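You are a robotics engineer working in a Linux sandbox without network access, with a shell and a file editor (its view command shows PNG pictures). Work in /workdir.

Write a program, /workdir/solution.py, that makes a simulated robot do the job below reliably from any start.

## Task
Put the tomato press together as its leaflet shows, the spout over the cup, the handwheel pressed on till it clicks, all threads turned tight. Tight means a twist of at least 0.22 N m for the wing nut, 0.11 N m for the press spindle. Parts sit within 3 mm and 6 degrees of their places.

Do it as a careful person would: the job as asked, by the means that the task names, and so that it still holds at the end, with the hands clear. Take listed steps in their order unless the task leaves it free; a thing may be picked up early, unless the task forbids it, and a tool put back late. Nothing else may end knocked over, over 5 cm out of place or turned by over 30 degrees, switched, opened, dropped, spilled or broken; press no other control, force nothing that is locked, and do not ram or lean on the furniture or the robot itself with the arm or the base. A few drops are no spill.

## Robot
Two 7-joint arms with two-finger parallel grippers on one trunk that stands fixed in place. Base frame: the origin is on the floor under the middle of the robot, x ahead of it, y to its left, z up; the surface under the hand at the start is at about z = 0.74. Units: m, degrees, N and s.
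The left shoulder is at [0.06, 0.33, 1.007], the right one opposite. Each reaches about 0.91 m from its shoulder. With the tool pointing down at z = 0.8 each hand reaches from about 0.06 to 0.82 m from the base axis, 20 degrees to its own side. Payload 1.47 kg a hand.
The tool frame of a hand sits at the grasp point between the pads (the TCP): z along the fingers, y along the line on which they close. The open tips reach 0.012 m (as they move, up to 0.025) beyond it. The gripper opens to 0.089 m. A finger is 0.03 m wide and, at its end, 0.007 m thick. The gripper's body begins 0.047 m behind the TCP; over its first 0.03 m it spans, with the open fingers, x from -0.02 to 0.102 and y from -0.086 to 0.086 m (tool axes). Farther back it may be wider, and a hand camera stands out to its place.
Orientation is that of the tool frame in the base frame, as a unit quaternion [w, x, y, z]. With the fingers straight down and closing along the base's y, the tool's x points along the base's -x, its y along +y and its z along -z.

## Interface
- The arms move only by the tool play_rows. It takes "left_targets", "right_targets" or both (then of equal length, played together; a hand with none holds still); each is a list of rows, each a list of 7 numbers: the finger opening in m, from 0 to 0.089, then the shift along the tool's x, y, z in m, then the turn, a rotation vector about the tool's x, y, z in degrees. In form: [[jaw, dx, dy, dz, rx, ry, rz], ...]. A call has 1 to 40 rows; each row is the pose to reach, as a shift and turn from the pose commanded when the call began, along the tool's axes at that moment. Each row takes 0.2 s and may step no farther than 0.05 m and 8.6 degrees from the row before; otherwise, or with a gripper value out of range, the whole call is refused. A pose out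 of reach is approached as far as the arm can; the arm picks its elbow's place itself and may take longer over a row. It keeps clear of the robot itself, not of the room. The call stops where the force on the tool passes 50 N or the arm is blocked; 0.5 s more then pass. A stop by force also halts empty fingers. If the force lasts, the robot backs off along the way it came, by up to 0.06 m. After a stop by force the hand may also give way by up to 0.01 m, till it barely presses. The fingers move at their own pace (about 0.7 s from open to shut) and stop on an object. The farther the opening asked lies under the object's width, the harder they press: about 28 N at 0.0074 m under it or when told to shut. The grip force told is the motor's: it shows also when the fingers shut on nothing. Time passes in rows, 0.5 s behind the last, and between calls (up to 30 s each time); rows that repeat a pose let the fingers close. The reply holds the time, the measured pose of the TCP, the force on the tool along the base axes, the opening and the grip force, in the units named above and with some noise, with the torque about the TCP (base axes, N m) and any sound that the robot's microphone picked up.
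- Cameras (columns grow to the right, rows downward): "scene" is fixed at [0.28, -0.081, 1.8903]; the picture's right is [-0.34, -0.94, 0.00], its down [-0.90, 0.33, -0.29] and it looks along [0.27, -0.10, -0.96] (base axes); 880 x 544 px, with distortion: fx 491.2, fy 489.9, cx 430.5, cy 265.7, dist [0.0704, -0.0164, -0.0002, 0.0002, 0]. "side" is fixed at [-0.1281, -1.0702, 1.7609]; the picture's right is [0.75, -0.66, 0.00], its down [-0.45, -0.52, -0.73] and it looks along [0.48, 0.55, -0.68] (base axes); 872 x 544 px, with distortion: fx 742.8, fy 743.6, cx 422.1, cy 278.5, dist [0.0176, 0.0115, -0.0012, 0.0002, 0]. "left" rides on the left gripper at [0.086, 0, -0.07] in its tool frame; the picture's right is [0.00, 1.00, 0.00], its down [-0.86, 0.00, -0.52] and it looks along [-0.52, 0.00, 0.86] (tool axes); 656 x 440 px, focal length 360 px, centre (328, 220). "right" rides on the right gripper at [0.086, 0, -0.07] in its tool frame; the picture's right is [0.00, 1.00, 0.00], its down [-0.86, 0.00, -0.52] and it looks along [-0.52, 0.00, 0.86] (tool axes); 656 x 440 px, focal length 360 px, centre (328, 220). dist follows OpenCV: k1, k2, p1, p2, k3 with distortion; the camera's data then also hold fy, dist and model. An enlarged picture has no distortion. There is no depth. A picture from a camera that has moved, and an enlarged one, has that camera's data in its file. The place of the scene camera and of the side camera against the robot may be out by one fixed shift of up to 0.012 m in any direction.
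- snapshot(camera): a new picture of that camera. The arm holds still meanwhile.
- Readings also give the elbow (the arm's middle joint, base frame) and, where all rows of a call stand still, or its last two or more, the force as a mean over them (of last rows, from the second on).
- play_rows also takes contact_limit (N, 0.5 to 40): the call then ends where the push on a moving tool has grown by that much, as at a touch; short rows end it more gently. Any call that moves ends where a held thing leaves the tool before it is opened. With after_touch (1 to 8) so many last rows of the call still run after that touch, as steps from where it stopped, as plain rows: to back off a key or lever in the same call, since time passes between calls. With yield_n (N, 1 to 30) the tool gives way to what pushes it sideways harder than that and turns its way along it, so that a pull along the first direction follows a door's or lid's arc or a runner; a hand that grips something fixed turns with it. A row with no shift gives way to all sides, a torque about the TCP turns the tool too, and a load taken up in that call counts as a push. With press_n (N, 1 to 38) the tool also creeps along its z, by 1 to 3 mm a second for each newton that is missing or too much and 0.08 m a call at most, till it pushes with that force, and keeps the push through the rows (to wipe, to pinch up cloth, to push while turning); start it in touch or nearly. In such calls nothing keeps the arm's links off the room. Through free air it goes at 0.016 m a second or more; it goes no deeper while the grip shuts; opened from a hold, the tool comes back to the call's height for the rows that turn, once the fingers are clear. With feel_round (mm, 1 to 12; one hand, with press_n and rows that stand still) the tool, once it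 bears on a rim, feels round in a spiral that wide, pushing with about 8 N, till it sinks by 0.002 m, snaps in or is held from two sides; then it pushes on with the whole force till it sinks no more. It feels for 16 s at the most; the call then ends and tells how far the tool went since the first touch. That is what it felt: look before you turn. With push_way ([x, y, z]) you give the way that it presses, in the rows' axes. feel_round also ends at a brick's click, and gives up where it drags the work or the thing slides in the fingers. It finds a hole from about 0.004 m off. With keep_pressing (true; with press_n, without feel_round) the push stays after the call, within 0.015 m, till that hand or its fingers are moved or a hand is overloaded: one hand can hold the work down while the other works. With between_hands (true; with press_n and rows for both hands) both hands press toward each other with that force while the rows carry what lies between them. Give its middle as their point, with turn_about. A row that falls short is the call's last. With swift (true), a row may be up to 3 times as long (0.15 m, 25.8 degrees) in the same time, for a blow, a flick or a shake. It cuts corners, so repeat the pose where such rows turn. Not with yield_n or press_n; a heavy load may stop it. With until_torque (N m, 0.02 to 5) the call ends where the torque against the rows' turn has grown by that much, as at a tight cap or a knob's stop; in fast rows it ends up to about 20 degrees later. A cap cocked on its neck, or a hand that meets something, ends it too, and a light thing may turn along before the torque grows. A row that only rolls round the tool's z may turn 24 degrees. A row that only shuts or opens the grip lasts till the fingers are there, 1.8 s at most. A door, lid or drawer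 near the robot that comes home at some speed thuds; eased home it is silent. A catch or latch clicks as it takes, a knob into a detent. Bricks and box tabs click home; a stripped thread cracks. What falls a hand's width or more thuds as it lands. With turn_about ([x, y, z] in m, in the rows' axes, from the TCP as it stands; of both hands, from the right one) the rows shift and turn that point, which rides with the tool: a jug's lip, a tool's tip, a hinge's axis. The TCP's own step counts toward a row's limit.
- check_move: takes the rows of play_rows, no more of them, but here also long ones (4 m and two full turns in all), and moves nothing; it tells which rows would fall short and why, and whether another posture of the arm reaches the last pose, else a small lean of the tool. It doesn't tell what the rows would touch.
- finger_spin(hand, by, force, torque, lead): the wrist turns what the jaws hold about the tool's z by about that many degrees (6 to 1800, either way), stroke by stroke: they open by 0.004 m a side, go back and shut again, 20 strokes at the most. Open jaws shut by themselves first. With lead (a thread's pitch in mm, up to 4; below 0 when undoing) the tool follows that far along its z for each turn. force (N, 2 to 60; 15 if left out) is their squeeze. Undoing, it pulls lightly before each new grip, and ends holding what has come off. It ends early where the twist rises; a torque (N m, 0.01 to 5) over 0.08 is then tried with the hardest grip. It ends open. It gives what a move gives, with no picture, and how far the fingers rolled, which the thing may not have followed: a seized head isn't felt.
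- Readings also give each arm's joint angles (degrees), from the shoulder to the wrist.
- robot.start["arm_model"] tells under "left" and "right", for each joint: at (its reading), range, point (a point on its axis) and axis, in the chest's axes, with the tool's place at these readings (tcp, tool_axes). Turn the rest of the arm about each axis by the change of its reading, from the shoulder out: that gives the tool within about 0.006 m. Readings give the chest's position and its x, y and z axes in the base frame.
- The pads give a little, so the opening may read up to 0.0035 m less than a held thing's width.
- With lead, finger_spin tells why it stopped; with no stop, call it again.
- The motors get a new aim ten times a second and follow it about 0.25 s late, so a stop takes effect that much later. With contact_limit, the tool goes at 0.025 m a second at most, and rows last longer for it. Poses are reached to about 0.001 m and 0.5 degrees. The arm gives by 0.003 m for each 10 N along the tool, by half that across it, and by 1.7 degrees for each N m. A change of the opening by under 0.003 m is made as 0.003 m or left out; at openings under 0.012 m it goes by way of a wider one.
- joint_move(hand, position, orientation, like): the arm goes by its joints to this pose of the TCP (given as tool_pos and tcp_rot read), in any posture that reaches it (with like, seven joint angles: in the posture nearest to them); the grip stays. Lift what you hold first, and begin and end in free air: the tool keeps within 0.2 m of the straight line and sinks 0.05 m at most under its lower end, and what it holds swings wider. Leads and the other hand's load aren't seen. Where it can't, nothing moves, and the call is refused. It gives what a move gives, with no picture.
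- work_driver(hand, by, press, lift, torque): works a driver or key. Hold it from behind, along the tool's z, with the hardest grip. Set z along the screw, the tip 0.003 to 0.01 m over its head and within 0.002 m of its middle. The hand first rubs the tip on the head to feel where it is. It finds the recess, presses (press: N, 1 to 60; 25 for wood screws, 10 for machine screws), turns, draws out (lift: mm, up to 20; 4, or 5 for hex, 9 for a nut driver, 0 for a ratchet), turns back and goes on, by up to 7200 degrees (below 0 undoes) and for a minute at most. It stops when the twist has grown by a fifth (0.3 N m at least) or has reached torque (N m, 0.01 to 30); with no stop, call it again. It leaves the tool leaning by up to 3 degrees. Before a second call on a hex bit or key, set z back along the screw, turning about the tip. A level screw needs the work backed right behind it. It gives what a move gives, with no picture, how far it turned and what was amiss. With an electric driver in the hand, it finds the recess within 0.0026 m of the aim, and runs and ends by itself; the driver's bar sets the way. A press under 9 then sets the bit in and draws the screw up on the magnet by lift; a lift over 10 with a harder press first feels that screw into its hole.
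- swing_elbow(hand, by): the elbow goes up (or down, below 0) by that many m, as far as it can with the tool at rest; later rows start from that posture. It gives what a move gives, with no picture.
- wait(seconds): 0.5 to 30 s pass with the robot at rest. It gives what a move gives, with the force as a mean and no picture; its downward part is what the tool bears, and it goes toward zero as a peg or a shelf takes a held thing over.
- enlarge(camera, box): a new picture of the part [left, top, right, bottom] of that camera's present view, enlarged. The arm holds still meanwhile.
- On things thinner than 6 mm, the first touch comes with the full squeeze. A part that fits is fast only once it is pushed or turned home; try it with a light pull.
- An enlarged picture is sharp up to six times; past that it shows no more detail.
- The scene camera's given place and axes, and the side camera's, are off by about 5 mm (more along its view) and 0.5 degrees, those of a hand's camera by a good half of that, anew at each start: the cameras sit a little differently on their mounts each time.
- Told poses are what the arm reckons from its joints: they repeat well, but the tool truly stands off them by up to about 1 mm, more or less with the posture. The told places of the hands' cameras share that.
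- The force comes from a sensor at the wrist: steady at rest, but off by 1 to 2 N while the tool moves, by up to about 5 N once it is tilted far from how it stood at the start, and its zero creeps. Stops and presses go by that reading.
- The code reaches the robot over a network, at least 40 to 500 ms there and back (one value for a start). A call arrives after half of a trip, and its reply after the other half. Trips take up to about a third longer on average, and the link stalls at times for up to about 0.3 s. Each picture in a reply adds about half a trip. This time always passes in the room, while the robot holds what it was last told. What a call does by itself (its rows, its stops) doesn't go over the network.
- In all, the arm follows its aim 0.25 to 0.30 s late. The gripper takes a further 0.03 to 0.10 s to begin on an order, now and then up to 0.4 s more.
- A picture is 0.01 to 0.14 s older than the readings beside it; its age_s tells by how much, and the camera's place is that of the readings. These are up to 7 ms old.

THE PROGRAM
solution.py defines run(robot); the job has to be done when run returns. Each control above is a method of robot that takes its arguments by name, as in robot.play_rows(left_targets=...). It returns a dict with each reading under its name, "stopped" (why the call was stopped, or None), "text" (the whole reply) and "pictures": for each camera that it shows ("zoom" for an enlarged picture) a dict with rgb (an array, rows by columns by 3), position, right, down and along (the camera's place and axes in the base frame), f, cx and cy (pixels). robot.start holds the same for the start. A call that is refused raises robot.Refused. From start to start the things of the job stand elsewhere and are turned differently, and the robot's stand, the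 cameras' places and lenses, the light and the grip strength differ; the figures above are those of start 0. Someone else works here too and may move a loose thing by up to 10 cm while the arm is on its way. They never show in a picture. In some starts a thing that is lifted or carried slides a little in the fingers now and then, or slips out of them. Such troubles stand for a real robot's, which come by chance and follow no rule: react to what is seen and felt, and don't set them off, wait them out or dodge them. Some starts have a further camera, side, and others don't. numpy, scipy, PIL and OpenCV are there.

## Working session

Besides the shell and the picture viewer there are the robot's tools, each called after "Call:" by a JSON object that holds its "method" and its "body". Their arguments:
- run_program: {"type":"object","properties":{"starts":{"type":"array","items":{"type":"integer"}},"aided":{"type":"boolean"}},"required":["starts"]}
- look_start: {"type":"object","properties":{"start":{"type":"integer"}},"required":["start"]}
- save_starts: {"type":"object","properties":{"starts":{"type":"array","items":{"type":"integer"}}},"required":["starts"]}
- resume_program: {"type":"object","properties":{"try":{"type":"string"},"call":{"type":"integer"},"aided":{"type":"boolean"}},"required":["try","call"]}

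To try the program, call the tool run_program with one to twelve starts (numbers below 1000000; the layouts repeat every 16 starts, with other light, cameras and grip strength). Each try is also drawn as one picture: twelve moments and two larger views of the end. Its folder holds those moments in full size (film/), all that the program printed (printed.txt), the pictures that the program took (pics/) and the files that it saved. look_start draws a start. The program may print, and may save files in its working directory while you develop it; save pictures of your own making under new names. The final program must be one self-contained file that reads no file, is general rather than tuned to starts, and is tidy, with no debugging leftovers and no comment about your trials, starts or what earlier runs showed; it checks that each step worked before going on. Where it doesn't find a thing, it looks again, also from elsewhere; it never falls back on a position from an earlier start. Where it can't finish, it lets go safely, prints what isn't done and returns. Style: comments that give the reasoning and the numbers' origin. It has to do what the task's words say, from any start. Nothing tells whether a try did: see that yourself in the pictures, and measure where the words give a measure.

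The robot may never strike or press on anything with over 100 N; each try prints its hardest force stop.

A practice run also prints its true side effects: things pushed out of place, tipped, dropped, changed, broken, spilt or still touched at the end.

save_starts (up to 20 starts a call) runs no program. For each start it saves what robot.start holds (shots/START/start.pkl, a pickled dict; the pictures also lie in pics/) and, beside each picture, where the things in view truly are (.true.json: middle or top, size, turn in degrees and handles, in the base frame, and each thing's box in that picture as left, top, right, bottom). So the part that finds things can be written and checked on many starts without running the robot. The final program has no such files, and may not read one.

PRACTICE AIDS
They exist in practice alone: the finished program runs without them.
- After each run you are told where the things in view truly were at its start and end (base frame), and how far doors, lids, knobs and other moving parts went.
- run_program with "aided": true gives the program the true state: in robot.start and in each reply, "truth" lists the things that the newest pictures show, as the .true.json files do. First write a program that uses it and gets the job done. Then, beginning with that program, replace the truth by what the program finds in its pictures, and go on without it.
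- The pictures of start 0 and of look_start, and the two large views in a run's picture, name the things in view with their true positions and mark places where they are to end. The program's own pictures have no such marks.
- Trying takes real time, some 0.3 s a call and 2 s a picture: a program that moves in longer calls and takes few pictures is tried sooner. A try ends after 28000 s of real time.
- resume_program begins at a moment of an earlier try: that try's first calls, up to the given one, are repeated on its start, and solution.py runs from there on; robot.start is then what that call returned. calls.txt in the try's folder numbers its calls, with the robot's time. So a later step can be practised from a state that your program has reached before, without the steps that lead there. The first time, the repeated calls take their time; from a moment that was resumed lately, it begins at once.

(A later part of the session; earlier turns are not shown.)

```bash
cd /workdir; cat src/a_math.py src/b_arm.py src/c_vision.py
```

```text
import contextlib
import functools
import itertools
from dataclasses import dataclass, field

import cv2
import numpy as np
from scipy.spatial.transform import Rotation

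# ---------------------------------------------------------------------------------------------
# Poses. All lengths are in mm and all angles in degrees. The frame is the robot's base frame
# raised to the table's nominal height, so z is the height over the table. A pose is a 4x4 matrix.
# ---------------------------------------------------------------------------------------------
TABLE_Z = 740.0
UP = np.array([0.0, 0.0, 1.0])


def from_metres(point):
    return np.asarray(point, float) * 1000 - TABLE_Z * UP


def pose(position=(0, 0, 0), turn=(0, 0, 0)):
    """A pose from a position and a rotation vector or matrix."""
    result = np.eye(4)
    result[:3, 3] = position
    result[:3, :3] = turn if np.ndim(turn) == 2 else Rotation.from_rotvec(turn, degrees=True).as_matrix()
    return result


def upright(x=0.0, y=0.0, z=0.0, yaw=0.0):
    return pose((x, y, z), (0, 0, yaw))


def inv(frame):
    return np.linalg.inv(frame)


def apply(frame, points):
    return np.asarray(points, float) @ frame[:3, :3].T + frame[:3, 3]


def placed_balls(frame, balls):
    """Balls are rows of x, y, z and radius."""
    return np.hstack([apply(frame, balls[:, :3]), balls[:, 3:]])


def shifted(frame, shift):
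    return pose(shift) @ frame


def raised(frame, height):
    return shifted(frame, height * UP)


def turn_vector(matrix):
    return Rotation.from_matrix(matrix[:3, :3]).as_rotvec(degrees=True)


def norm(vectors):
    return np.linalg.norm(vectors, axis=-1)


def unit(vectors):
    return vectors / (norm(vectors)[..., None] + 1e-12)


def heading(vector):
    return np.degrees(np.arctan2(vector[1], vector[0]))


def direction(angle):
    return np.array([np.cos(np.radians(angle)), np.sin(np.radians(angle)), 0.0])


def wrap(angle):
    return (angle + 180) % 360 - 180


def yaw_of(frame):
    return heading(frame[:3, 0])


def lean_of(frame):
    return np.degrees(np.arccos(np.clip(frame[2, 2], -1, 1)))


def tool_turn(yaw, tilt=0.0):
    """Fingers down with the camera on the side `yaw`, then tipped toward that side by `tilt`."""
    return upright(yaw=yaw) @ pose(turn=(0, -tilt, 0)) @ pose(turn=(180, 0, 0))


# ---------------------------------------------------------------------------------------------
# The arm. Link lengths and joint ranges are those of robot.start["arm_model"]; the left arm's
# readings count the odd joints the other way round.
# ---------------------------------------------------------------------------------------------
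SHOULDERS = {'left': np.array([60.0, 330, 267]), 'right': np.array([60.0, -330, 267])}
JOINT_SIGNS = {'left': np.array([-1, 1, -1, 1, -1, 1, -1]), 'right': np.ones(7)}
JOINT_LOW = np.array([-173, -114, -173, -1, -173, -93, -173])
JOINT_HIGH = np.array([173, 116, 173, 179, 173, 176, 173])
UPPER_ARM, FOREARM = np.array([52.5, 0, 293]), np.array([-77.5, 0, 342.5])
WRIST_TO_TCP = np.array([-76, 0, 246.8])
TOOL_FLIP = np.diag([-1.0, -1, 1])


def about(axis, radians):
    radians = np.asarray(radians)
    return Rotation.from_rotvec(radians[..., None] * np.eye(3)['xyz'.index(axis)]).as_matrix()


def forward(side, joints):
    """The poses of the forearm, at the elbow, and of the wrist for these joint readings."""
    q = np.radians(joints * JOINT_SIGNS[side])
    upper = about('z', q[0]) @ about('y', q[1]) @ about('z', q[2])
    lower = pose(SHOULDERS[side] + upper @ UPPER_ARM, upper @ about('y', q[3]))
    fork = lower @ pose(FOREARM, about('z', q[4]))
    return lower, fork, fork @ pose(turn=about('y', q[5]))


def reach_left(side, tool):
    """By how much the arm could stretch farther at this pose. The wrist can circle the tool's axis."""
    span = tool[:3, 3] - WRIST_TO_TCP[2] * tool[:3, 2] - SHOULDERS[side]
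    axial = span @ tool[:3, 2]
    radial = norm(span - axial * tool[:3, 2]) + WRIST_TO_TCP[0]
    return norm(UPPER_ARM) + norm(FOREARM) - np.hypot(axial, radial)


def posture(side, tool):
    """Joint readings for the pose with the elbow as nearly on top as may be, or None.

    For each value of the last joint the wrist's place is known, and the rest follows in closed form."""
    q7 = np.radians(np.arange(-172, 173, 2.0))
    last = tool[:3, :3] @ TOOL_FLIP @ about('z', -q7)
    span = tool[:3, 3] - last @ WRIST_TO_TCP - SHOULDERS[side]
    bend = (norm(span) ** 2 - norm(UPPER_ARM) ** 2 - norm(FOREARM) ** 2) / (2 * norm(UPPER_ARM) * norm(FOREARM))
    q4 = np.arccos(np.clip(bend, -1, 1)) + np.arctan2(*UPPER_ARM[::2]) - np.arctan2(*FOREARM[::2])
    in_lower, in_last = about('y', -q4) @ UPPER_ARM + FOREARM, np.einsum('nji,nj->ni', last, span)
    sine = -in_last[:, 1] / in_lower[:, 0]
    q5 = np.arcsin(np.clip(sine, -1, 1))
    q6 = np.arctan2(in_lower[:, 0] * np.cos(q5), in_lower[:, 2]) - np.arctan2(in_last[:, 0], in_last[:, 2])
    upper = last @ about('y', -q6) @ about('z', -q5) @ about('y', -q4)
    options = []
    for sign in (1, -1):
        q1 = np.arctan2(sign * upper[:, 1, 2], sign * upper[:, 0, 2])
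        q2 = sign * np.arccos(np.clip(upper[:, 2, 2], -1, 1))
        q3 = np.arctan2(sign * upper[:, 2, 1], -sign * upper[:, 2, 0])
        joints = wrap(np.degrees(np.stack([q1, q2, q3, q4, q5, q6, q7], 1))) * JOINT_SIGNS[side]
        options.extend(joints[(bend < 1) & (abs(sine) < 1) & ((joints > JOINT_LOW) & (joints < JOINT_HIGH)).all(1)])
    if not options:
        return None
    options = np.array(options)
    twist = ((options[:, [0, 2, 4]] / (120, 60, 60)) ** 2).sum(1) + (np.maximum(abs(options[:, 6]) - 140, 0) / 30) ** 2
    return options[twist.argmin()] if twist.min() < 4 else None


def tip_length(opening):
    """How far the finger tips stand beyond the TCP: 12 mm when open, swinging out on 55 mm links."""
    return np.sqrt(55 ** 2 - (opening / 2 - 9) ** 2) - 30.04


@functools.cache
def gripper_balls(opening, reach):
    """The gripper as balls (x, y, z, radius) in the tool frame, with its finger tips at z = `reach`."""
    pad, balls = opening / 2, []
    for side in (1, -1):
        # The finger is a plate of 30 x 40 x 7 mm with a rib on its back; thin links lead to the knuckle.
        for behind, x in itertools.product((1, 8, 16, 24, 32, 39), (-14, -7, 0, 7, 14)):
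            back = 11 if abs(x) < 8 and behind > 1 else 6
            balls += [(x, side * (pad + y), reach - behind, 1) for y in (1, back)]
        links = ((8, 44), (10, 56), (18, 50), (26, 57), (34, 66), (35, 78), (20, 86))
        balls += [(0, side * (pad + y), reach - behind, 8) for y, behind in links]
    for z, x, y in itertools.product((-57, -75, -95, -115, -135), (-1, 1), range(-40, 41, 16)):
        balls.append((x * (13 - (z + 57) * 0.18), y, z, 10))
    balls += [(-41, 0, z, 18) for z in (-107, -91)]                        # the box opposite the camera
    balls += [(87, 0, -78, 21), (70, 0, -95, 9), (58, 0, -103, 9), (46, 0, -111, 9)]  # the camera and its stalk
    balls += [(0, 0, z, 44) for z in range(-160, -270, -25)]               # flange and wrist housing
    return np.array(balls, float)


def arm_balls(side, joints):
    """Forearm and wrist as balls. The forearm's last link bows out to the arm's own side to carry the wrist."""
    lower, fork, wrist = forward(side, joints)
    bow = np.array([(0, 0, -160, 44), (0, 22, -120, 44), (0, 45, -80, 42), (0, 58, -40, 42), (0, 58, 0, 42), (0, 25, 0, 42)])
    return np.vstack([placed_balls(lower, np.array([(0, 0, 0, 70), *((FOREARM[0], 0, z, 50) for z in range(0, 161, 40))])),
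                      placed_balls(fork, bow * (1, 1 if side == 'left' else -1, 1, 1)),
                      placed_balls(wrist, np.array([(x, 0, 0, 46) for x in (0, -38, WRIST_TO_TCP[0])]))])


# ---------------------------------------------------------------------------------------------
# Vision. Bare metal mirrors the table, so colour blobs do not outline the parts; their rims do.
# A part is a list of edge samples. It is found by correlating these with the edge directions in
# pictures rectified to each rim's height, and measured by pulling the samples onto the edges.
# ---------------------------------------------------------------------------------------------
CAMERA_MOUNT = pose((86.4, 0, -69.8), (0, -31.13, 0)) @ upright(yaw=90)


def sample(image, pixels):
    flat = pixels.reshape(-1, 2).astype(np.float32)
    rows = np.pad(flat, ((0, -len(flat) % 1024), (0, 0))).reshape(-1, 1024, 2)  # remap limits the map's sides
    values = cv2.remap(image, rows, None, cv2.INTER_LINEAR).reshape(-1, image.shape[2])
    return values[:len(flat)].reshape(pixels.shape[:-1] + (-1,))


def edges_seen_from(eye, edges, frame):
    """Points and tangents of the samples that face the eye; those of round sides move out to the outline."""
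    points = apply(frame, edges[:, :3])
    tangents, *faces = (edges[:, k:k + 3] @ frame[:3, :3].T for k in (3, 6, 9))
    toward = unit(eye - points)
    facing = np.maximum(*((face * toward).sum(1) for face in faces)) >= 0
    return (points + edges[:, 12:] * unit(np.cross(tangents, toward)))[facing], tangents[facing]


class View:
    """One picture of a hand's camera."""

    def __init__(self, picture, hand):
        self.hand, self.opening = hand, hand.opening
        axes = Rotation.from_matrix(np.array([picture['right'], picture['down'], picture['along']]).T)
        # The picture's axes are told more finely than the tool's, but its place is told in a frame up to
        # 1 mm off that of the tool readings, so it is taken from those. The arm is at rest.
        tool = pose(hand.told[:3, 3], axes.as_matrix() @ CAMERA_MOUNT[:3, :3].T)
        self.told = tool @ CAMERA_MOUNT
        self.off = from_metres(picture['position']) - self.told[:3, 3]  #DBG
        self.focal = picture['f']
        self.rgb = picture['rgb']  #DBG
        self.centre = np.array([picture['cx'], picture['cy']]) - 0.5
        self.size = np.array(picture['rgb'].shape[1::-1])
        # Logarithms make contrast independent of the light. Channels: brightness, red over green and
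        # blue over green; the last two count double, as grey steel and wood differ mostly in hue.
        logs = np.log(cv2.GaussianBlur(picture['rgb'].astype(np.float32), (0, 0), 0.7) + 12)
        self.colour = logs @ np.array([[0.3, 0.5, 0.2], [2, -2, 0], [0, -2, 2]], np.float32).T

    @property
    def camera(self):
        return self.hand.to_world @ self.told @ self.hand.mount_error

    def project(self, points):
        local = apply(inv(self.camera), points)
        return local[..., :2] / np.maximum(local[..., 2:], 1) * self.focal + self.centre

    def shows(self, points, margin=3):
        """Which points lie inside the picture and are not behind a finger."""
        pixels = self.project(points)
        inside = ((pixels > margin) & (pixels < self.size - 1 - margin)).all(-1)
        to_tool = CAMERA_MOUNT @ inv(self.hand.to_world @ self.told)
        eye, ends = apply(to_tool, self.camera[:3, 3]), apply(to_tool, points)
        tip = tip_length(self.opening)
        # The camera looks between the fingers. A ray is cut if it meets a finger or a knuckle in one of
        # these planes beside the gap: (distance from the pad, start of the finger behind its tip).
        for beside, behind in ((0, -2), (4, -2), (8, -2), (14, 18), (24, 40), (34, 50), (45, 62)):
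            share = (self.opening / 2 + beside) / np.maximum(abs(ends[..., 1] - eye[1]), 1e-6)
            hit = eye + share[..., None] * (ends - eye)
            inside &= ~((share < 0.99) & (abs(hit[..., 0]) < 18) & (hit[..., 2] < tip - behind))
        return inside

    def edge_points(self, edges, frame):
        """Points and tangents of the samples that this picture would show of a part at `frame`."""
        points, tangents = edges_seen_from(self.camera[:3, 3], edges, frame)
        shown = self.shows(points)
        return points[shown], tangents[shown]

    def nearest_edges(self, points, tangents, reach):
        """For each sample the pixel of the best edge within `reach` mm, its normal and a weight of 0 to 1."""
        pixels = self.project(points)
        along = unit(self.project(points + 0.1 * tangents) - pixels)
        normals = along[:, ::-1] * (1, -1)
        scale = self.focal / np.maximum(norm(points - self.camera[:3, 3]), 30)
        span = max(reach * np.median(scale), 1.5)
        offsets = np.arange(-np.ceil(2 * span) - 2, np.ceil(2 * span) + 3) / 2
        line = pixels[:, None] + offsets[:, None] * normals[:, None]
        before, after = (sample(self.colour, line + side * along[:, None]) for side in (-1.2, 1.2))
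        profile = (before + after + sample(self.colour, line)) / 3
        strength = norm(profile[:, 2:] - profile[:, :-2])
        offsets = offsets[1:-1]
        left, middle, right = strength[:, :-2], strength[:, 1:-1], strength[:, 2:]
        clear = np.maximum(middle - norm(after - before)[:, 2:-2] / 2.4, 0)  # crossing edges do not count
        weights = clear ** 2 / (clear ** 2 + 0.03 ** 2)                      # 0.03 per pixel: well over the grain
        merit = (middle >= np.maximum(left, right)) * weights * clear ** 0.3 * np.exp(-(offsets[1:-1] / span) ** 2)
        best = np.arange(len(points)), merit.argmax(1)
        vertex = 0.25 * (left - right)[best] / np.minimum((left + right - 2 * middle)[best], -1e-9)
        found = pixels + (offsets[1:-1][best[1]] + np.clip(vertex, -0.25, 0.25))[:, None] * normals
        return found, normals / scale[:, None], weights[best] * (merit[best] > 0)


def fit(views, edges, frame_for, spread, reaches=(2.0, 1.2, 0.7, 0.5, 0.4)):
    """Pull a model onto the pictures' edges.

    `frame_for(x)` gives the part's pose for the unknowns x, which start at zero and are expected
    within `spread`. Returns the pose and the share of the visible samples that lie on an edge."""
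    x, spread, share = np.zeros(len(spread)), np.asarray(spread, float), 0.0
    for reach in reaches:
        matches, frame = [], frame_for(x)
        for view in views:
            points, tangents = view.edge_points(edges, frame)
            if len(points):
                matches.append((view, apply(inv(frame), points), *view.nearest_edges(points, tangents, reach)))
        if sum(len(match[1]) for match in matches) < 15:
            return frame, 0.0

        def misses(unknowns):
            moved = frame_for(unknowns)
            return np.concatenate([((view.project(apply(moved, local)) - found) * normals).sum(1)
                                   for view, local, found, normals, _ in matches])

        weights, miss = np.concatenate([match[4] for match in matches]), misses(x)
        slopes = np.stack([(misses(x + 0.01 * step) - miss) / 0.01 for step in np.eye(len(x))], 1)
        change = np.zeros(len(x))
        for _ in range(4):
            # Neighbouring samples share their errors, so each counts as a measurement good to 1 mm only.
            trust = weights / (1 + ((miss + slopes @ change) / (0.4 * reach)) ** 2) ** 2
            change = np.linalg.solve(slopes.T * trust @ slopes + np.diag(spread ** -2),
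                                     -slopes.T * trust @ miss - x / spread ** 2)
        x = x + change
        share = np.mean(weights * (abs(miss + slopes @ change) < max(0.5, reach)))
    return frame_for(x), share


class Sweep:
    """Edge directions over a window of the table, pooled from several views, for any height.

    An edge is sharp only at its true height, where all the views agree on it. Directions are kept
    as complex numbers of twice their angle, so grain and wood streaks cancel round a closed rim."""

    def __init__(self, views, middle, half, cell):
        self.cell, self.planes, self.sources = cell, {}, []
        self.corner = np.asarray(middle[:2]) - half
        self.shape = tuple((2 * np.broadcast_to(half, 2) / cell).astype(int))
        for view in views:
            shrink = min(1.0, 1.3 * view.camera[2, 3] / view.focal / cell)
            image = cv2.resize(view.colour, None, fx=shrink, fy=shrink, interpolation=cv2.INTER_AREA)
            lens = np.array([[view.focal, 0, view.centre[0] + 0.5], [0, view.focal, view.centre[1] + 0.5], [0, 0, 1]])
            lens = np.array([[shrink, 0, -0.5], [0, shrink, -0.5], [0, 0, 1]]) @ lens
            pixels = np.stack(np.meshgrid(*map(np.arange, image.shape[1::-1]), [1]), -1)[:, :, 0]
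            rays = pixels[::2, ::2] @ np.linalg.inv(lens).T
            # Steep views count most: in flat ones the parts hide their own rims and each other.
            steep = (unit(rays) @ view.camera[2, :3]) ** 4
            weight = view.shows(apply(view.camera, 300 * rays)) * (steep + 0.02)
            weight = cv2.resize(weight, image.shape[1::-1], interpolation=cv2.INTER_NEAREST)
            self.sources.append((np.dstack([image, weight.astype(np.float32)]), lens @ inv(view.camera)[:3]))

    def plane(self, z):
        if z not in self.planes:
            total, count = np.zeros(self.shape, np.complex64), np.zeros(self.shape, np.float32)
            to_table = np.array([[0, self.cell, self.corner[0]], [self.cell, 0, self.corner[1]], [0, 0, z], [0, 0, 1]])
            for image, projection in self.sources:
                flat = cv2.warpPerspective(image, projection @ to_table, self.shape[::-1], flags=cv2.WARP_INVERSE_MAP + 1)
                shown = cv2.erode(flat[..., 3], np.ones((5, 5)))
                left, top, width, height = cv2.boundingRect((shown > 0).astype(np.uint8))
                if width:
                    box = np.s_[top:top + height, left:left + width]
                    dx, dy = (cv2.Sobel(flat[box], -1, *order, scale=1 / 8)[..., :3] for order in ((0, 1), (1, 0)))
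                    doubled = ((dx + 1j * dy) ** 2).sum(-1)
                    total[box] += shown[box] * doubled / (abs(doubled) + 0.04 ** 2)
                    count[box] += shown[box]
            self.planes[z] = total / (count + 0.02)
        return self.planes[z]

    def scores(self, edges, frame):
        """For each cell, how well the part fits when shifted from `frame` to there: -1 to 1."""
        points, tangents = edges_seen_from(1e4 * UP, edges, frame)
        weights = -(tangents[:, 0] - 1j * tangents[:, 1]) ** 2
        heights = np.round(points[:, 2] / 3) * 3
        total = np.zeros(self.shape, np.complex64)
        rows, columns = self.shape
        for (i, j), z, weight in zip(np.round(points[:, :2] / self.cell).astype(int), heights, weights):
            if abs(i) < rows and abs(j) < columns:
                source = self.plane(z)[max(i, 0):rows + min(i, 0), max(j, 0):columns + min(j, 0)]
                total[max(-i, 0):rows + min(-i, 0), max(-j, 0):columns + min(-j, 0)] += np.complex64(weight) * source
        return total.real / abs(weights).sum()

    def peaks(self, edges, frames, count, apart):
        """The best (score, pose) pairs over all the window and all of `frames`, at least `apart` mm apart."""
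        maps = np.array([self.scores(edges, frame) for frame in frames])
        best, found = maps.max(0), []
        for _ in range(count):
            i, j = np.unravel_index(best.argmax(), best.shape)
            place = (*(self.corner + self.cell * np.array([i, j])), 0)
            found.append((best[i, j], shifted(frames[maps[:, i, j].argmax()], place)))
            cv2.circle(best, (int(j), int(i)), int(apart / self.cell), -1, -1)
        return found
```

```bash
cd /workdir; cat src/d_parts.py src/e_plan.py
```

```text
# ---------------------------------------------------------------------------------------------
# The parts, as measured in calibrated pictures of the hand cameras. Each has its origin in the
# middle of its underside, as it stands in the finished press.
# ---------------------------------------------------------------------------------------------
ROD_Y, ROD_TOP, PEDESTAL_TOP, RING_X, WHEEL_TOP = 94.0, 213.7, 80.0, -106.0, 28.2


def rim(radius, z, x=0.0, y=0.0, up=1, out=1, keep=None):
    """Edge samples of a circle between a face that looks `up` and a wall that looks `out`.

    A sample is a point, its tangent, the normals of its two faces and the radius of a round side."""
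    angles = np.linspace(0, 2 * np.pi, int(np.clip(3 * radius, 24, 90)), endpoint=False)
    radial = np.stack([np.cos(angles), np.sin(angles), 0 * angles], 1)
    edges = np.hstack([radial * radius + (x, y, z), np.cross(UP, radial), 0 * radial + up * UP, out * radial,
                       0 * radial[:, :1]])
    return edges if keep is None else edges[keep(edges[:, 0], edges[:, 1])]


def line(start, end, radius=0.0, step=2.5):
    """Edge samples of a straight edge or, with a radius, of both outlines of a cylinder."""
    start, end = np.array(start, float), np.array(end, float)
    return np.array([[*point, *unit(end - start), *np.zeros(6), side] for side in {radius, -radius}
                     for point in np.linspace(start, end, max(3, int(norm(end - start) / step)))])


def both_sides(*edges):
    """The edges and their mirror images across y = 0."""
    edges = np.vstack(edges)
    return np.vstack([edges, edges * ([1, -1, 1] * 4 + [1])])


def moved(edges, frame):
    vectors = [edges[:, k:k + 3] @ frame[:3, :3].T for k in (3, 6, 9)]
    return np.hstack([apply(frame, edges[:, :3]), *vectors, edges[:, 12:]])


def disc(radius, low, high, x=0.0, y=0.0, bore=-1e3):
    """A solid is its pose, its half sizes, the radius that widens its footprint and that of its bore."""
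    return upright(x, y, (low + high) / 2), (0, 0, (high - low) / 2), radius, bore


def block(xs, ys, zs, frame=np.eye(4)):
    corners = np.array([xs, ys, zs], float)
    return frame @ pose(corners.mean(1)), abs(corners[:, 1] - corners[:, 0]) / 2, 0.0, -1e3


@dataclass
class Grip:
    tool: np.ndarray     # the tool's pose in the part's frame
    width: float         # what the jaws read when they hold
    gap: float           # their opening on the way in
    cost: float
    final: bool          # good enough to mount the part with, not just to move it over the table


def pinches(places, width, gap, depths, tilts=range(0, 51, 10), final_tilt=50, cost=0.0, across=(0, 6, 11)):
    """Grips that close along y at each of `places`.

    Tilting about the closing axis leaves the pads flat on the part and adds reach. The place is met
    by a point `depth` behind the tips; for low parts it lies `across` toward the corner that dips."""
    return [Grip(place @ tool_turn(0, tilt) @ pose((np.sign(tilt) * aside, 0, depth - tip_length(width))), width, gap,
                 cost + abs(tilt) / 50 + aside / 20 + rank / 2, abs(tilt) <= final_tilt)
            for place, tilt, (rank, depth), aside in itertools.product(places, tilts, enumerate(depths), across)
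            if tilt or not aside]


def lying(lean, z, height):
    """A rest pose that leans by `lean` and has the point z of the part's axis `height` over the table."""
    return pose(height * UP, (0, lean, 0)) @ upright(z=-z)


@dataclass
class Kind:
    name: str
    edges: np.ndarray
    face: np.ndarray                 # samples on faces that look up, to check the colour
    paint: str
    solids: list
    grips: list = field(default_factory=list)
    repeat: int = 0                  # it looks the same after this turn about its axis; 0 for a round part
    rests: tuple = (np.eye(4),)      # how it may rest, the usual way first
    score: float = 0.5               # least correlation to count as found; look-alikes stay below
    count: int = 1

    def __post_init__(self):
        self.middle = (self.edges[:, :3].min(0) + self.edges[:, :3].max(0)) / 2 * UP
        self.radius = norm(self.edges[:, :3] - self.middle).max()


BASE = Kind('base', np.vstack([
    rim(47.95, PEDESTAL_TOP), rim(30.45, 16, RING_X), rim(26.3, 16, RING_X),
    both_sides(rim(4.25, ROD_TOP, y=ROD_Y), rim(9.85, PEDESTAL_TOP, y=ROD_Y), *(
        line((*a, 9), (*b, 9), step=6) for a, b in (((55.5, 0), (55.5, 98)), ((36, 118), (-38, 118)),
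                                                    ((-54, 111), (-135, 40)), ((-140.5, 26), (-140.5, 0)))))]),
    rim(30, PEDESTAL_TOP), 'red',
    [block((-50, 56), (-118, 118), (0, 10)), block((-95, 0), (-100, 100), (0, 10)), disc(45, 0, 16, -98),
     disc(48, 0, PEDESTAL_TOP), *(disc(r, 0, top, y=y) for r, top in ((10, 80), (5.2, ROD_TOP)) for y in (ROD_Y, -ROD_Y))],
    repeat=360, score=0.25)
# The leaflet is an A3 sheet on a stand that leans back by 30 degrees; its origin is on its lower edge.
LEAFLET = Kind('leaflet', both_sides(line((0, 0, 4.5), (0, 208, 4.5), step=8), line((2, 210, 8), (60, 210, 108), step=4)),
               line((10, -180, 22), (10, 180, 22), step=10), 'grey',
               [block((0, 140), (-214, 214), (-100, 325), pose(4.5 * UP, (0, 30, 0))), block((0, 230), (-214, 214), (0, 5))],
               repeat=360, score=0.6)
RACK = Kind('rack', np.vstack([
    both_sides(line((-97, 49.7, 21.5), (97, 49.7, 21.5), step=6), line((99.3, 0, 21.5), (99.3, 48, 21.5), step=6),
               line((-99.3, 0, 21.5), (-99.3, 48, 21.5), step=6), rim(12.5, 33.3, -54.5, 27)),
    rim(8.4, 21.5, 70, -25), rim(5.5, 21.5, 12, -25), rim(9, 125.5, 15.5, 28), rim(9, 125.5, 72.5, 28)]),
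    rim(9, 33.3, -54.5, 27), 'grey',
    [block((-100, 100), (-50, 50), (0, 22)), *(block((-74, -35), (y - 5.5, y + 5.5), (0, 31)) for y in (27, -27))],
    repeat=360, score=0.35)

CUP = Kind('cup', np.vstack([rim(28, 60), rim(26.25, 60)]), rim(27.1, 60), 'grey', [disc(28, 0, 60)],
           pinches([upright(z=48)], 56, 72, (14, 8)))
SIEVE = Kind('sieve', np.vstack([rim(29, 21), rim(22, 21)]), rim(25.5, 21), 'grey', [disc(29, 16, 21), disc(24, 0, 16)],
             pinches([upright(z=18.5)], 58, 72, (9, 6)))
PAN = Kind('pan', np.vstack([*(rim(r, 22, keep=lambda x, y: x > -70) for r in (74.75, 71.75)), both_sides(
    rim(6, 3, y=ROD_Y), line((-100, 13.5, 22), (-76, 13.5, 22)), line((-100, 10.5, 22), (-76, 10.5, 22)),
    line((14, 82, 3), (14, 107, 3)), line((-14, 82, 3), (-14, 107, 3)), line((-13, 108, 3), (13, 108, 3)))]),
    rim(40, 3), 'grey',
    [disc(74.75, 0, 22, bore=71.75), disc(72, 0, 3), block((-100, -73), (-13.5, 13.5), (0, 22)),
     block((-14, 14), (-108, 108), (0, 3)), *(disc(4.7, 0, 8, *(60 * direction(a))[:2]) for a in range(45, 360, 90))],
    pinches([upright(-91, 0, 12, yaw) for yaw in (0, 180)], 27, 38, (9.5, 7), (0, 10), across=(0,))
    + pinches([upright(yaw=a) @ upright(0, y, 13) for a in range(0, 360, 15) for y in (72.5, -72.5)], 4.5, 13, (8,),
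              (0, 10), -1, 1.0, (0,)),
    repeat=360, score=0.42)
TRAY = Kind('tray', np.vstack([rim(56, 18), rim(53.75, 18)]), rim(47, 4), 'grey',
            [disc(56, 0, 18, bore=53.5), disc(56, 0, 4)],
            pinches([upright(0, y, 13.5) for y in (53.7, -53.7)], 4.6, 13, (7, 5), (0, 10, 20), across=(0, 6)))
BASKET = Kind('basket', np.vstack([rim(51.5, 72), rim(49, 72)]), rim(50.25, 72), 'grey', [disc(51.5, 0, 72, bore=49)],
              pinches([upright(0, y, 59) for y in (49.1, -49.1)], 4.8, 14, (16,), (0, 10, 20, 30), across=(0,)))
PLATE = Kind('plate', np.vstack([rim(11, 83), rim(6.5, 83), rim(47, 4.5)[::2]]), rim(35, 6), 'red',
             [disc(47, 0, 6), disc(11, 0, 83)], pinches([upright(z=76)], 22, 36, (14, 7)))
PAD = Kind('pad', np.vstack([rim(12, 17.5), rim(13, 7, up=-1), line((0, 0, 8), (0, 0, 16), 13, 1.5)]), rim(5, 15), 'yellow',
           [disc(13, 7, 17.5), disc(5, 0, 7)], pinches([upright(z=12)], 26, 38, (7, 5), range(-50, 51, 10)),
           rests=(np.eye(4), lying(49, 12, 13.2)), score=0.4)
TUBE = Kind('tube', np.vstack([rim(9, 104), rim(6.5, 104)]), rim(7.7, 104), 'grey', [disc(9, 0, 104)],
            pinches([upright(z=94)], 18, 30, (14,), across=(0,)), rests=(upright(z=21.5),), score=0.62, count=2)
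BEAM = Kind('crossbeam', both_sides(
    line((16, 0, 16), (16, 110, 16), step=4), line((-16, 0, 16), (-16, 110, 16), step=4),
    line((-14, 112, 16), (14, 112, 16)), rim(5.45, 16, y=ROD_Y), rim(8.25, 16, keep=lambda x, y: y > 0)),
    line((0, 20, 16), (0, 80, 16), 9), 'red', [block((-16, 16), (-112, 112), (0, 16))],
    pinches([upright(z=9, yaw=90)], 32, 44, (7, 5), range(0, 41, 10)),
    repeat=180, score=0.48)
# Grips near the beam's ends cannot lift its 0.39 kg but will do to slide it. They may also lean across it for reach.
BEAM_DRAGS = [grip for y, roll in itertools.product((95, -95, 75, -75), range(-15, 16, 5))
              for grip in pinches([upright(0, y, 9 + abs(roll) / 2.6, 90) @ pose(turn=(roll, 0, 0))], 32, 42, (6, 4.5),
                                  range(0, 51, 10), cost=(roll / 8) ** 2 + (95 - abs(y)) / 40)]
WASHER = Kind('washer', np.vstack([rim(12.5, 2.5), rim(5.5, 2.5)]), rim(9, 2.5), 'grey', [disc(12.5, 0, 2.5)],
              pinches([upright(z=1.25)], 25, 36, (6.5, 4.5), (0, 10, 20, 30)), rests=(upright(z=30.8),), count=2)
NUT = Kind('wing nut', np.vstack([*(rim(r, 11.7, keep=lambda x, y: abs(y) > 2.4) for r in (10, 6.25)), both_sides(
    *(line((12 * s, 1.8, 21), (19 * s, 1.8, 21), step=1.2) for s in (1, -1)))]), rim(8.1, 11.7), 'grey',
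    [disc(10, 0, 11.7), block((-21, 21), (-2, 2), (3, 22))],
    pinches([upright(z=8)], 20, 32, (6, 4), final_tilt=30)
    + pinches([upright(z=8, yaw=a) for a in (20, -20, 40, -40)], 20, 40, (6, 4), final_tilt=-1, cost=1.0),
    repeat=180, score=0.45, count=2)
SPINDLE = Kind('spindle', np.vstack([
    rim(15, 56), rim(15, 44, up=-1), rim(4.5, 69), rim(6.5, 0, up=-1), line((0, 0, 45), (0, 0, 55), 15, 1.5),
    line((0, 0, 58), (0, 0, 67), 5.5, 1.5), line((0, 0, 2), (0, 0, 42), 7.5)]), line((0, 0, 5), (0, 0, 60)), 'grey',
    [disc(8, 0, 44), disc(15, 44, 56), disc(5.5, 56, 69)],
    pinches([upright(z=50)], 30, 44, (9, 6), range(-80, 81, 10), 50), rests=(lying(80, 50, 15.8),), score=0.31)
WHEEL = Kind('handwheel', np.vstack([*(rim(39.5, 5.5) + np.eye(13)[12] * side for side in (5.5, -5.5)),
                                     rim(13.5, 25), rim(10.5, WHEEL_TOP)]), rim(39.5, 11), 'grey',
             [disc(45, 0, 11, bore=34), disc(40, 0, 8), disc(13.5, 0, WHEEL_TOP)], pinches([upright(z=19)], 27, 39, (8, 6)))
# The more telling shapes come first, so that what they cover is not taken for one of the later ones.
LOOSE_KINDS = (PAN, TRAY, BASKET, WHEEL, PLATE, BEAM, CUP, SIEVE, TUBE, WASHER, PAD, SPINDLE, NUT)


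@dataclass(eq=False)
class Part:
    kind: Kind
    pose: np.ndarray
    mounted: bool = False

    @property
    def middle(self):
        return apply(self.pose, self.kind.middle)


# ---------------------------------------------------------------------------------------------
# Planning. Once the base is found, the world frame is its frame: x away from the robot, y along
# the line of the rods.
# ---------------------------------------------------------------------------------------------
WORK_AREA = np.array([350, 570])   # half sizes of this job's share of the bench
LIFT = 35.0      # this much higher, the fingers are clear of the part in any grip
RELEASE = 5.0    # the jaws open by this much to let go
# The table, the wall behind it, and room for whatever the neighbours keep on either side.
ROOM = [block((-380, 400), (-2000, 580), (-100, 0)), block((390, 600), (-2000, 2000), (0, 1500)),
        block((-200, 400), (590, 2000), (0, 130)), block((130, 400), (-2000, -610), (0, 330))]


class Obstacles:
    def __init__(self, parts, solids=()):
        solids = [*solids, *((part.pose @ solid[0], *solid[1:]) for part in parts for solid in part.kind.solids)]
        frames, self.half, self.radius, self.bore = (np.array(column, float) for column in zip(*solids))
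        self.frames = inv(frames)

    def clearance(self, balls):
        """The least distance between any of the balls (x, y, z, radius) and any solid."""
        local = self.frames[:, :3, :3] @ balls[:, :3].T + self.frames[:, :3, 3:]
        x, y, z = (abs(local) - self.half[..., None]).transpose(1, 0, 2)

        def combined(a, b):
            return np.hypot(np.maximum(a, 0), np.maximum(b, 0)) + np.minimum(np.maximum(a, b), 0)

        across = np.maximum(combined(x, y) - self.radius[:, None], self.bore[:, None] - np.hypot(x, y))
        return (combined(across, z) - balls[:, 3]).min()


def outline_balls(kind):
    """Points on the part's solids, close enough together for the margins kept while carrying."""
    points = []
    for frame, (x, y, z), radius, _ in kind.solids:
        if radius:
            ring = [radius * direction(a) for a in np.linspace(0, 360, int(radius / 2) + 6, endpoint=False)]
        else:
            ring = [(a, b, 0) for a in np.linspace(-x, x, int(x / 7) + 2) for b in np.linspace(-y, y, int(y / 7) + 2)]
        points += [apply(frame, ring + height * UP) for height in np.linspace(-z, z, int(z / 12) + 2)]
    return np.pad(np.vstack(points), ((0, 0), (0, 1)))


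@dataclass
class Move:
    cost: float
    hand: 'Hand'
    grip: Grip
    start: np.ndarray         # the part's pose when taken and when put down, each turned about
    goal: np.ndarray = None   # its own axis the way that suits the hand
    drag: tuple = None        # length and turn, if the part is slid rather than carried


def alike(kind, frame):
    """All the poses in which the part is the same as at `frame`, in steps of 15 degrees for round ones."""
    return [frame @ upright(yaw=yaw) for yaw in range(0, 360, kind.repeat or 15)]


def turned_rests(kind, rest, step=None):
    """The rest pose at all yaws that differ; by default in steps that move the part's far points by 3 mm."""
    span = 360 if lean_of(rest) > 5 else kind.repeat or 1
    return [upright(yaw=yaw) @ rest for yaw in np.arange(0, span, step or min(10, np.degrees(3 / kind.radius)))]


def easiest(hand, kind, grip, frames, opening, hover, others, budget):
    """Of the poses `frames` of a part, the one where the hand holds it most easily: (cost, pose) or None."""
    ranked = []
    for frame in frames:
        tool = frame @ grip.tool
        slack = min(hand.reach_left(tool), hand.reach_left(raised(tool, hover)))
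        twist = abs(hand.twist(tool))
        if slack > 2 and twist < 150 and tool[2, 2] < -0.5:
            ranked.append((4 * (1 + tool[2, 2]) + max(0, 1 - slack / 25) ** 2 + (twist / 200) ** 2, frame))
    gripper, best = gripper_balls(opening, tip_length(grip.width)), None
    table = Obstacles([], ROOM)
    for cost, frame in sorted(ranked, key=lambda entry: entry[0]):
        if cost >= budget:
            break
        tool = frame @ grip.tool
        balls = placed_balls(tool, gripper)
        # The table and the part itself are known to a few tenths of a mm; other things deserve a wider berth.
        if table.clearance(balls) < 1 or Obstacles([Part(kind, frame)]).clearance(balls) < 0.7:
            continue
        room = others.clearance(balls)
        joints = hand.posture(tool) if room > 0.5 else None
        if joints is None:
            continue
        arm_room = others.clearance(hand.arm_balls(joints))
        cost += 2 * max(0, 1 - room / 8) ** 2 + 2 * max(0, 1 - arm_room / 30) ** 2
        if arm_room > 10 and cost < budget:
            best, budget = (cost, frame), cost
    return best


def ways_to_take(hands, part, grips, obstacles):
    """The easiest moves without a goal for each grip and hand, the easiest first."""
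    kind, moves = part.kind, []
    starts = alike(kind, part.pose)
    for grip, hand in itertools.product(sorted(grips, key=lambda grip: grip.cost), hands):
        # Ways far worse than the best can still be the only ones that suit the goal, but there is a limit.
        budget = min([move.cost + 6 for move in moves] + [20]) - grip.cost
        take = easiest(hand, kind, grip, starts, grip.gap, LIFT, obstacles, budget)
        if take:
            moves.append(Move(grip.cost + take[0], hand, grip, take[1]))
    return sorted(moves, key=lambda move: move.cost)


def completed(takes, kind, goals, hover, obstacles):
    """The easiest of `takes` that can also lower the part from `hover` above one of `goals`, or None."""
    best, goals = None, [frame for goal in goals for frame in alike(kind, goal)]
    for take in takes:
        budget = (best.cost if best else 25) - take.cost
        put = budget > 0 and easiest(take.hand, kind, take.grip, goals, take.grip.width + RELEASE, hover, obstacles, budget)
        if put:
            best = Move(take.cost + put[0], take.hand, take.grip, take.start, put[1])
    return best


def plan_move(hands, part, goals, hover, others):
    """The easiest way for one hand to take the part and mount it, or None."""
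    obstacles, grips = Obstacles(others), [grip for grip in part.kind.grips if grip.final]
    return completed(ways_to_take(hands, part, grips, obstacles), part.kind, goals, hover, obstacles)


def plan_stopover(hands, part, goals, hover, others):
    """A move to a free spot of the table from where the part can be mounted, or None.

    It serves to change hands, or to trade a cramped or far-reaching grip for a proper one."""
    kind, rest = part.kind, part.kind.rests[0]
    obstacles, outline = Obstacles(others), outline_balls(kind)
    takes = ways_to_take(hands, part, kind.grips, obstacles)
    if not takes:
        return None
    spots, best = [], None
    for x, y, frame in itertools.product(range(-320, -60, 30), range(-450, 451, 30), turned_rests(kind, rest, 45)):
        spot = shifted(frame, (x, y, 0))
        balls = placed_balls(spot, outline)
        room = obstacles.clearance(balls * (1, 1, 0, 1) + (0, 0, 5, 0))
        if room > 15 and (abs(balls[:, :2]) < WORK_AREA).all():
            spots.append((max(0, 60 - room) / 20 + np.hypot(x + 220, y) / 200, spot))
    for cost, spot in sorted(spots, key=lambda entry: entry[0])[:60]:
        there = completed(takes, kind, [spot], LIFT, obstacles)
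        onward = there and plan_move(hands, Part(kind, spot), goals, hover, others)
        if onward:
            there.cost += cost + onward.cost
            best = there if best is None or there.cost < best.cost else best
        if best and best.cost < takes[0].cost + cost + 4:
            break
    return best


def trailing(take, length, turn):
    """The beam's poses as its gripped end is drawn `length` mm, `turn` degrees off its axis, and it swings in behind."""
    end = take.start @ upright(0, take.grip.tool[1, 3])
    way = upright(yaw=turn)[:3, :3] @ unit(end[:3, 3] - take.start[:3, 3])
    return [shifted(end @ upright(yaw=turn * share), way * length * share) @ inv(end) @ take.start
            for share in np.linspace(0, 1, int(length / 15))[1:]]


def plan_drag(hands, part, goals, hover, others):
    """A way to slide the beam out of a gap, to where a hand can take it by its middle, or None."""
    obstacles, outline = Obstacles(others), outline_balls(BEAM)
    takes = ways_to_take(hands, part, BEAM_DRAGS, obstacles)
    # The best grip at either end for either hand: the others would meet the same things on the way.
    takes = {(take.hand, round(take.start[1, 1] * np.sign(take.grip.tool[1, 3]))): take for take in takes[::-1]}.values()
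    best = None
    for take, turn, length in itertools.product(takes, (0, 15, -15, 30, -30, 45, -45), (120, 170, 240, 320)):
        hand, grip, cost = take.hand, take.grip, take.cost + length / 300
        path = trailing(take, length, turn)
        balls = np.vstack([outline, placed_balls(grip.tool, gripper_balls(grip.gap, tip_length(grip.width)))])
        if best and cost > best.cost or min(hand.reach_left(frame @ grip.tool) for frame in path) < 2:
            continue
        room = min(obstacles.clearance(placed_balls(frame, balls)) - min(5, k) for k, frame in enumerate(path))
        joints = [hand.posture(frame @ grip.tool) for frame in path[::2]] if room > 0 else [None]
        if all(q is not None and obstacles.clearance(hand.arm_balls(q)) > 15 for q in joints):
            onward = plan_move(hands, Part(BEAM, path[-1]), goals, hover, others)
            if onward and (best is None or cost + onward.cost < best.cost):
                best = Move(cost + onward.cost, hand, grip, take.start, path[-1], (length, turn))
    return best
```

```bash
cd /workdir; cat src/f_hand.py
```

```text
# ---------------------------------------------------------------------------------------------
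# One arm: its moves and its pictures.
# ---------------------------------------------------------------------------------------------
OPEN = 89.0
CLUTTER_TOP = 150.0   # over all that lies loose: a tube in the rack ends at 126


class Trouble(Exception):
    """Something did not go as planned; the message says what was seen or felt."""


def between(start, end, pace):
    """Poses along a straight line, `pace` mm and 7.5 degrees apart at most (a row may turn by 8.6)."""
    step = inv(start) @ end
    count = int(np.ceil(max(norm(step[:3, 3]) / pace, norm(turn_vector(step)) / 7.5, 0.5)))
    return [start @ pose(step[:3, 3] * k / count, turn_vector(step) * k / count) for k in range(1, count + 1)]


def aimed_at(point, distance, turn, above_axis=0.0):
    """The tool pose with this orientation that has `point` in the picture's middle, or so many degrees over it."""
    ray = pose(turn=(above_axis, 0, 0))[:3, 2]
    return shifted(pose(turn=turn[:3, :3]), point - turn[:3, :3] @ apply(CAMERA_MOUNT, distance * ray))


class Hand:
    """One arm with its gripper and camera. Its poses are in the world frame."""

    def __init__(self, robot, side):
        self.robot, self.side = robot, side
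        self.sign = 1 if side == 'left' else -1
        self.to_world = np.eye(4)       # from the frame that this arm's readings are in
        self.mount_error = np.eye(4)    # from the camera's true pose to its told one
        self.table_colour = np.zeros(3)
        self.jaws = OPEN                # the opening asked for
        self.load = np.zeros((0, 4))    # what it holds, as balls in the tool frame
        self.heard = ''                 # the sounds told in its replies
        picture = robot.start['pictures'][side]
        self.focal, self.size = picture['f'], np.array(picture['rgb'].shape[1::-1])
        self.read(robot.start)

    def read(self, reply):
        def reading(name):
            return np.array(reply[f'{self.side}_{name}'], float)

        self.told = pose(from_metres(reading('tool_pos')), Rotation.from_quat(np.roll(reading('tcp_rot'), -1)).as_matrix())
        self.joints, self.opening = reading('joint angles'), float(reading('width')) * 1000
        self.force, self.torque = reading('ft_force'), reading('ft_torque')
        self.heard += str(reply.get('heard', ''))
        self.reply = reply  #DBG
        return reply.get('stopped')

    @property
    def pose(self):
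        return self.to_world @ self.told

    @property
    def shoulder(self):
        return apply(self.to_world, SHOULDERS[self.side])

    @property
    def home(self):
        """Out to its own side, off the table and out of the other arm's way."""
        return self.to_world @ shifted(tool_turn(50 * self.sign), (250, 560 * self.sign, 360))

    def reach_left(self, tool):
        return reach_left(self.side, inv(self.to_world) @ tool)

    def posture(self, tool):
        return posture(self.side, inv(self.to_world) @ tool)

    def bearing(self, point):
        return heading(point - self.shoulder)

    def twist(self, tool):
        """About what the last joint has to turn by; it ends at 175, where the camera faces the shoulder."""
        return wrap(heading(tool[:3, 1]) + 90 - self.bearing(tool[:3, 3]))

    def arm_balls(self, joints):
        return placed_balls(self.to_world, arm_balls(self.side, joints))

    def balls(self):
        return np.vstack([gripper_balls(round(self.opening), round(tip_length(self.opening))), self.load])

    def within_reach(self, tool, slack=10):
        """The pose, drawn toward the shoulder till the arm has that much stretch left."""
        for _ in range(20):
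            missing = slack - self.reach_left(tool)
            if missing > 0.1:
                tool = shifted(tool, -missing * direction(self.bearing(tool[:3, 3])))
        return tool

    def over(self, tips, opening, roll=0.0):
        """The pose with the finger tips at this point and the fingers down, rolled clockwise by `roll`.
        At the top of the press the arm is at full stretch, and may have to lean them out by a few degrees."""
        for lean in np.arange(0, 20, 0.5):
            tool = pose(tips + 4 * UP) @ tool_turn(self.bearing(tips), lean) @ upright(z=4 - tip_length(opening), yaw=roll)
            if self.reach_left(tool) > 6:
                break
        return tool

    def play(self, rows, **options):
        """Play rows of (shift, turn) along the tool's axes. Returns why the robot stopped, or None."""
        rows = [[self.jaws / 1000, *np.divide(row[:3], 1000), *row[3:]] for row in rows]
        stopped = self.read(self.robot.play_rows(**{f'{self.side}_targets': np.array(rows).tolist()}, **options))
        if stopped and 'left the tool' in stopped:
            raise Trouble(f'the part slipped out of the {self.side} hand')
        return stopped

    def rest(self, rows, **options):
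        return self.play(np.zeros((rows, 6)), **options)

    def pushing(self, force, way=-UP):
        """The options that keep up a push, by default straight down."""
        return dict(press_n=force, push_way=(way @ self.pose[:3, :3]).tolist())

    def holds(self, width):
        """The pads give by up to 3.5 mm; on nothing the jaws close by all the 8 mm that they are told to."""
        return max(1.5, width - 4) < self.opening < width + 3

    def move(self, *goals, pace=40, hold=0, **options):
        """Go straight from pose to pose, `pace` mm a row, and rest for `hold` rows.

        Rows count from the pose last commanded. Reckoning them from the measured pose instead takes
        out whatever the arm has sagged or stuck by."""
        poses = [step for a, b in zip((self.pose, *goals), goals) for step in between(a, b, pace)] + [goals[-1]] * hold
        for first in range(0, len(poses), 22):   # so a call turns by less than half a turn
            if first and norm((self.pose - poses[first - 1])[:3, 3]) > 9:
                raise Trouble(f'the {self.side} arm fell short of its path')
            steps = inv(self.pose) @ np.array(poses[first:first + 22])
            stopped = self.play([(*step[:3, 3], *turn_vector(step)) for step in steps], **options)
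            if stopped:
                return stopped
        return None

    def go(self, *goals, **how):
        """A move through free air, where any stop is trouble."""
        stopped = self.move(*goals, **how)
        if stopped:
            raise Trouble(f'the {self.side} arm stopped: {stopped}')

    def settle(self, goal, pace=10, within=0.35):
        """Get to a pose nearby as exactly as the joints' friction lets it: to about 0.3 mm."""
        for _ in range(3):
            self.go(goal, pace=pace, hold=2)
            miss = inv(goal) @ self.pose
            if max(norm(miss[:3, 3]), 1.4 * norm(turn_vector(miss))) < within:
                return
        if norm(miss[:3, 3]) > 2.5:
            raise Trouble(f'the {self.side} arm stays {norm(miss[:3, 3]):.0f} mm off its aim')

    def roll(self, angle, pace=22.5, **options):
        """Roll clockwise about the tool's axis; such rows may turn by 24 degrees."""
        angles = np.linspace(0, angle, int(abs(angle) / (pace + 0.1)) + 2)[1:]
        return self.play([(0, 0, 0, 0, 0, each) for each in (*angles, angle)], **options)

    def tighten(self, torque):
        """Roll on by up to 48 degrees, till the torque reads this much. Under load single readings
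        scatter by 0.06 N m, so a high one is checked against three more."""
        for _ in range(16):
            self.roll(3)
            readings = [self.torque[2]]
            while np.mean(readings) > torque:
                if len(readings) == 4:
                    log('  tightened', readings)  #DBG
                    return True
                self.rest(1)
                readings.append(self.torque[2])
            log('  tighten', readings)  #DBG
        return False

    def set_jaws(self, opening):
        self.jaws = float(np.clip(opening, 0, OPEN))
        self.rest(2)

    def swing_to(self, goal):
        """Go by the joints, into the posture that the plans assume."""
        told, joints = inv(self.to_world) @ goal, self.posture(goal)
        self.read(self.robot.joint_move(
            hand=self.side, position=((told[:3, 3] + TABLE_Z * UP) / 1000).tolist(), like=joints.tolist(),
            orientation=np.roll(Rotation.from_matrix(told[:3, :3]).as_quat(), 1).tolist()))

    def mind_elbow(self, goal, obstacles):
        """Rows let the elbow drift aside. Raise it if the forearm would then come close to something at `goal`."""
        balls = placed_balls(pose((goal - self.pose)[:3, 3]), self.arm_balls(self.joints))
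        if obstacles.clearance(balls) < 35:
            self.read(self.robot.swing_elbow(hand=self.side, by=0.15))
            log(f'  elbow {obstacles.clearance(balls):.0f} ->', obstacles.clearance(placed_balls(pose((goal - self.pose)[:3, 3]), self.arm_balls(self.joints))), self.joints, self.posture(self.pose))  #DBG

    def arc(self, start, end, pace):
        """Poses from one to the other that circle the shoulder and keep the last joint off its end."""
        def polar(tool):
            offset = tool[:3, 3] - self.shoulder
            local = upright(yaw=-heading(offset)) @ tool
            swing = unit(np.cross(-UP, local[:3, 2])) * (180 - lean_of(local))
            return np.array([heading(offset), norm(offset[:2]), offset[2], yaw_of(pose(turn=-swing) @ local), *swing])

        a, b = polar(start), polar(end)
        change = b - a
        length = np.hypot(np.radians(change[0]) * max(a[1], b[1]), norm(change[1:3]))
        count = int(np.ceil(max(length / pace, (abs(change[0] + change[3]) + norm(change[4:])) / 7, 0.5)))
        return [pose(self.shoulder) @ upright(yaw=p[0]) @ pose((p[1], 0, p[2]), p[4:]) @ tool_turn(p[3])
                for p in np.linspace(a, b, count + 1)[1:]]

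    def travel(self, goal, obstacles, feel=False):
        """Up, across and down to `goal`, at the lowest height that passes everything by 25 mm.
        With `feel` it goes slowly and stops at a touch, in case a thing has been put in its way."""
        start, balls, pace = self.pose, self.balls(), 30 if len(self.load) else 38
        ends = [placed_balls(tool, balls) for tool in (start, goal)]
        floor = max(start[2, 3], goal[2, 3])
        if norm((goal - start)[:2, 3]) > 100:
            # Things may have been moved since they were seen, so long ways lead over all of them.
            floor = max(floor, *(CLUTTER_TOP + tool[2, 3] - end[:, 2].min() for tool, end in zip((start, goal), ends)))
        slack = min(10, self.reach_left(start), self.reach_left(goal))
        paths = []
        for height in np.arange(floor, floor + 300, 25):
            corners = [start, *(raised(tool, height - tool[2, 3]) for tool in (start, goal)), goal]
            path = [self.within_reach(tool, slack) for a, b in zip(corners, corners[1:]) if not np.allclose(a, b)
                    for tool in self.arc(a, b, pace)]
            lack = 0.0
            for tool in path:
                # Straight over either end the way is as free as the end itself, however tight that is.
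                here = placed_balls(tool, balls)
                margin = min(25, *(norm((here - end)[:, :2]).max() - 3 for end in ends))
                if margin > 0:
                    joints = self.posture(tool)
                    here = here if joints is None else np.vstack([here, self.arm_balls(joints)])
                    lack = max(lack, margin / 2 + max(margin - 12.5, 0) - obstacles.clearance(here))
            paths.append((lack, path))
            if not lack:
                break
        lack, path = min(paths, key=lambda entry: entry[0])
        if lack > 20:
            raise Trouble(f'there is no free way for the {self.side} arm')
        self.go(*path, goal, hold=1, **(dict(contact_limit=8) if feel else {}))
        log(f'  travel {self.side} {goal[:3, 3].round()} top {max(t[2, 3] for t in [goal] + path):.0f} lack {lack:.0f} miss {(self.pose - goal)[:3, 3].round(1)} slack {self.reach_left(goal):.0f} elbow {forward(self.side, self.joints)[0][2, 3]:.0f}/{0 if self.posture(goal) is None else forward(self.side, self.posture(goal))[0][2, 3]:.0f} armroom {obstacles.clearance(self.arm_balls(self.joints)):.0f} q7 {self.joints[6]:.0f}')  #DBG

    def picture(self, box=None):
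        if box is None:
            return View(self.robot.snapshot(camera=self.side)['pictures'][self.side], self)
        return View(self.robot.enlarge(camera=self.side, box=[int(edge) for edge in box])['pictures']['zoom'], self)

    def close_up(self, points, margin):
        """An enlarged picture of these points and `margin` mm round them; past 6 times it gains nothing."""
        local = apply(inv(self.pose @ CAMERA_MOUNT), points)
        depth = np.maximum(local[:, 2:], 20)
        low, high = (np.clip((local[:, :2] + side * margin) / depth * self.focal + self.size / 2, 0, self.size)
                     for side in (-1, 1))
        low, high = low.min(0), high.max(0)
        size = self.size * np.clip(((high - low) / self.size).max(), 1 / 6, 1)
        corner = np.clip((low + high - size) / 2, 0, self.size - size)
        return self.picture([*corner, *(corner + size)])

    def quarters(self):
        """The whole view in four enlarged pictures, which overlap so that no rim is lost on a seam."""
        size = 0.54 * self.size
        corners = np.array([(0, 0), (1, 0), (0, 1), (1, 1)]) * (self.size - size)
        return [self.picture([*corner, *(corner + size)]) for corner in corners]
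```

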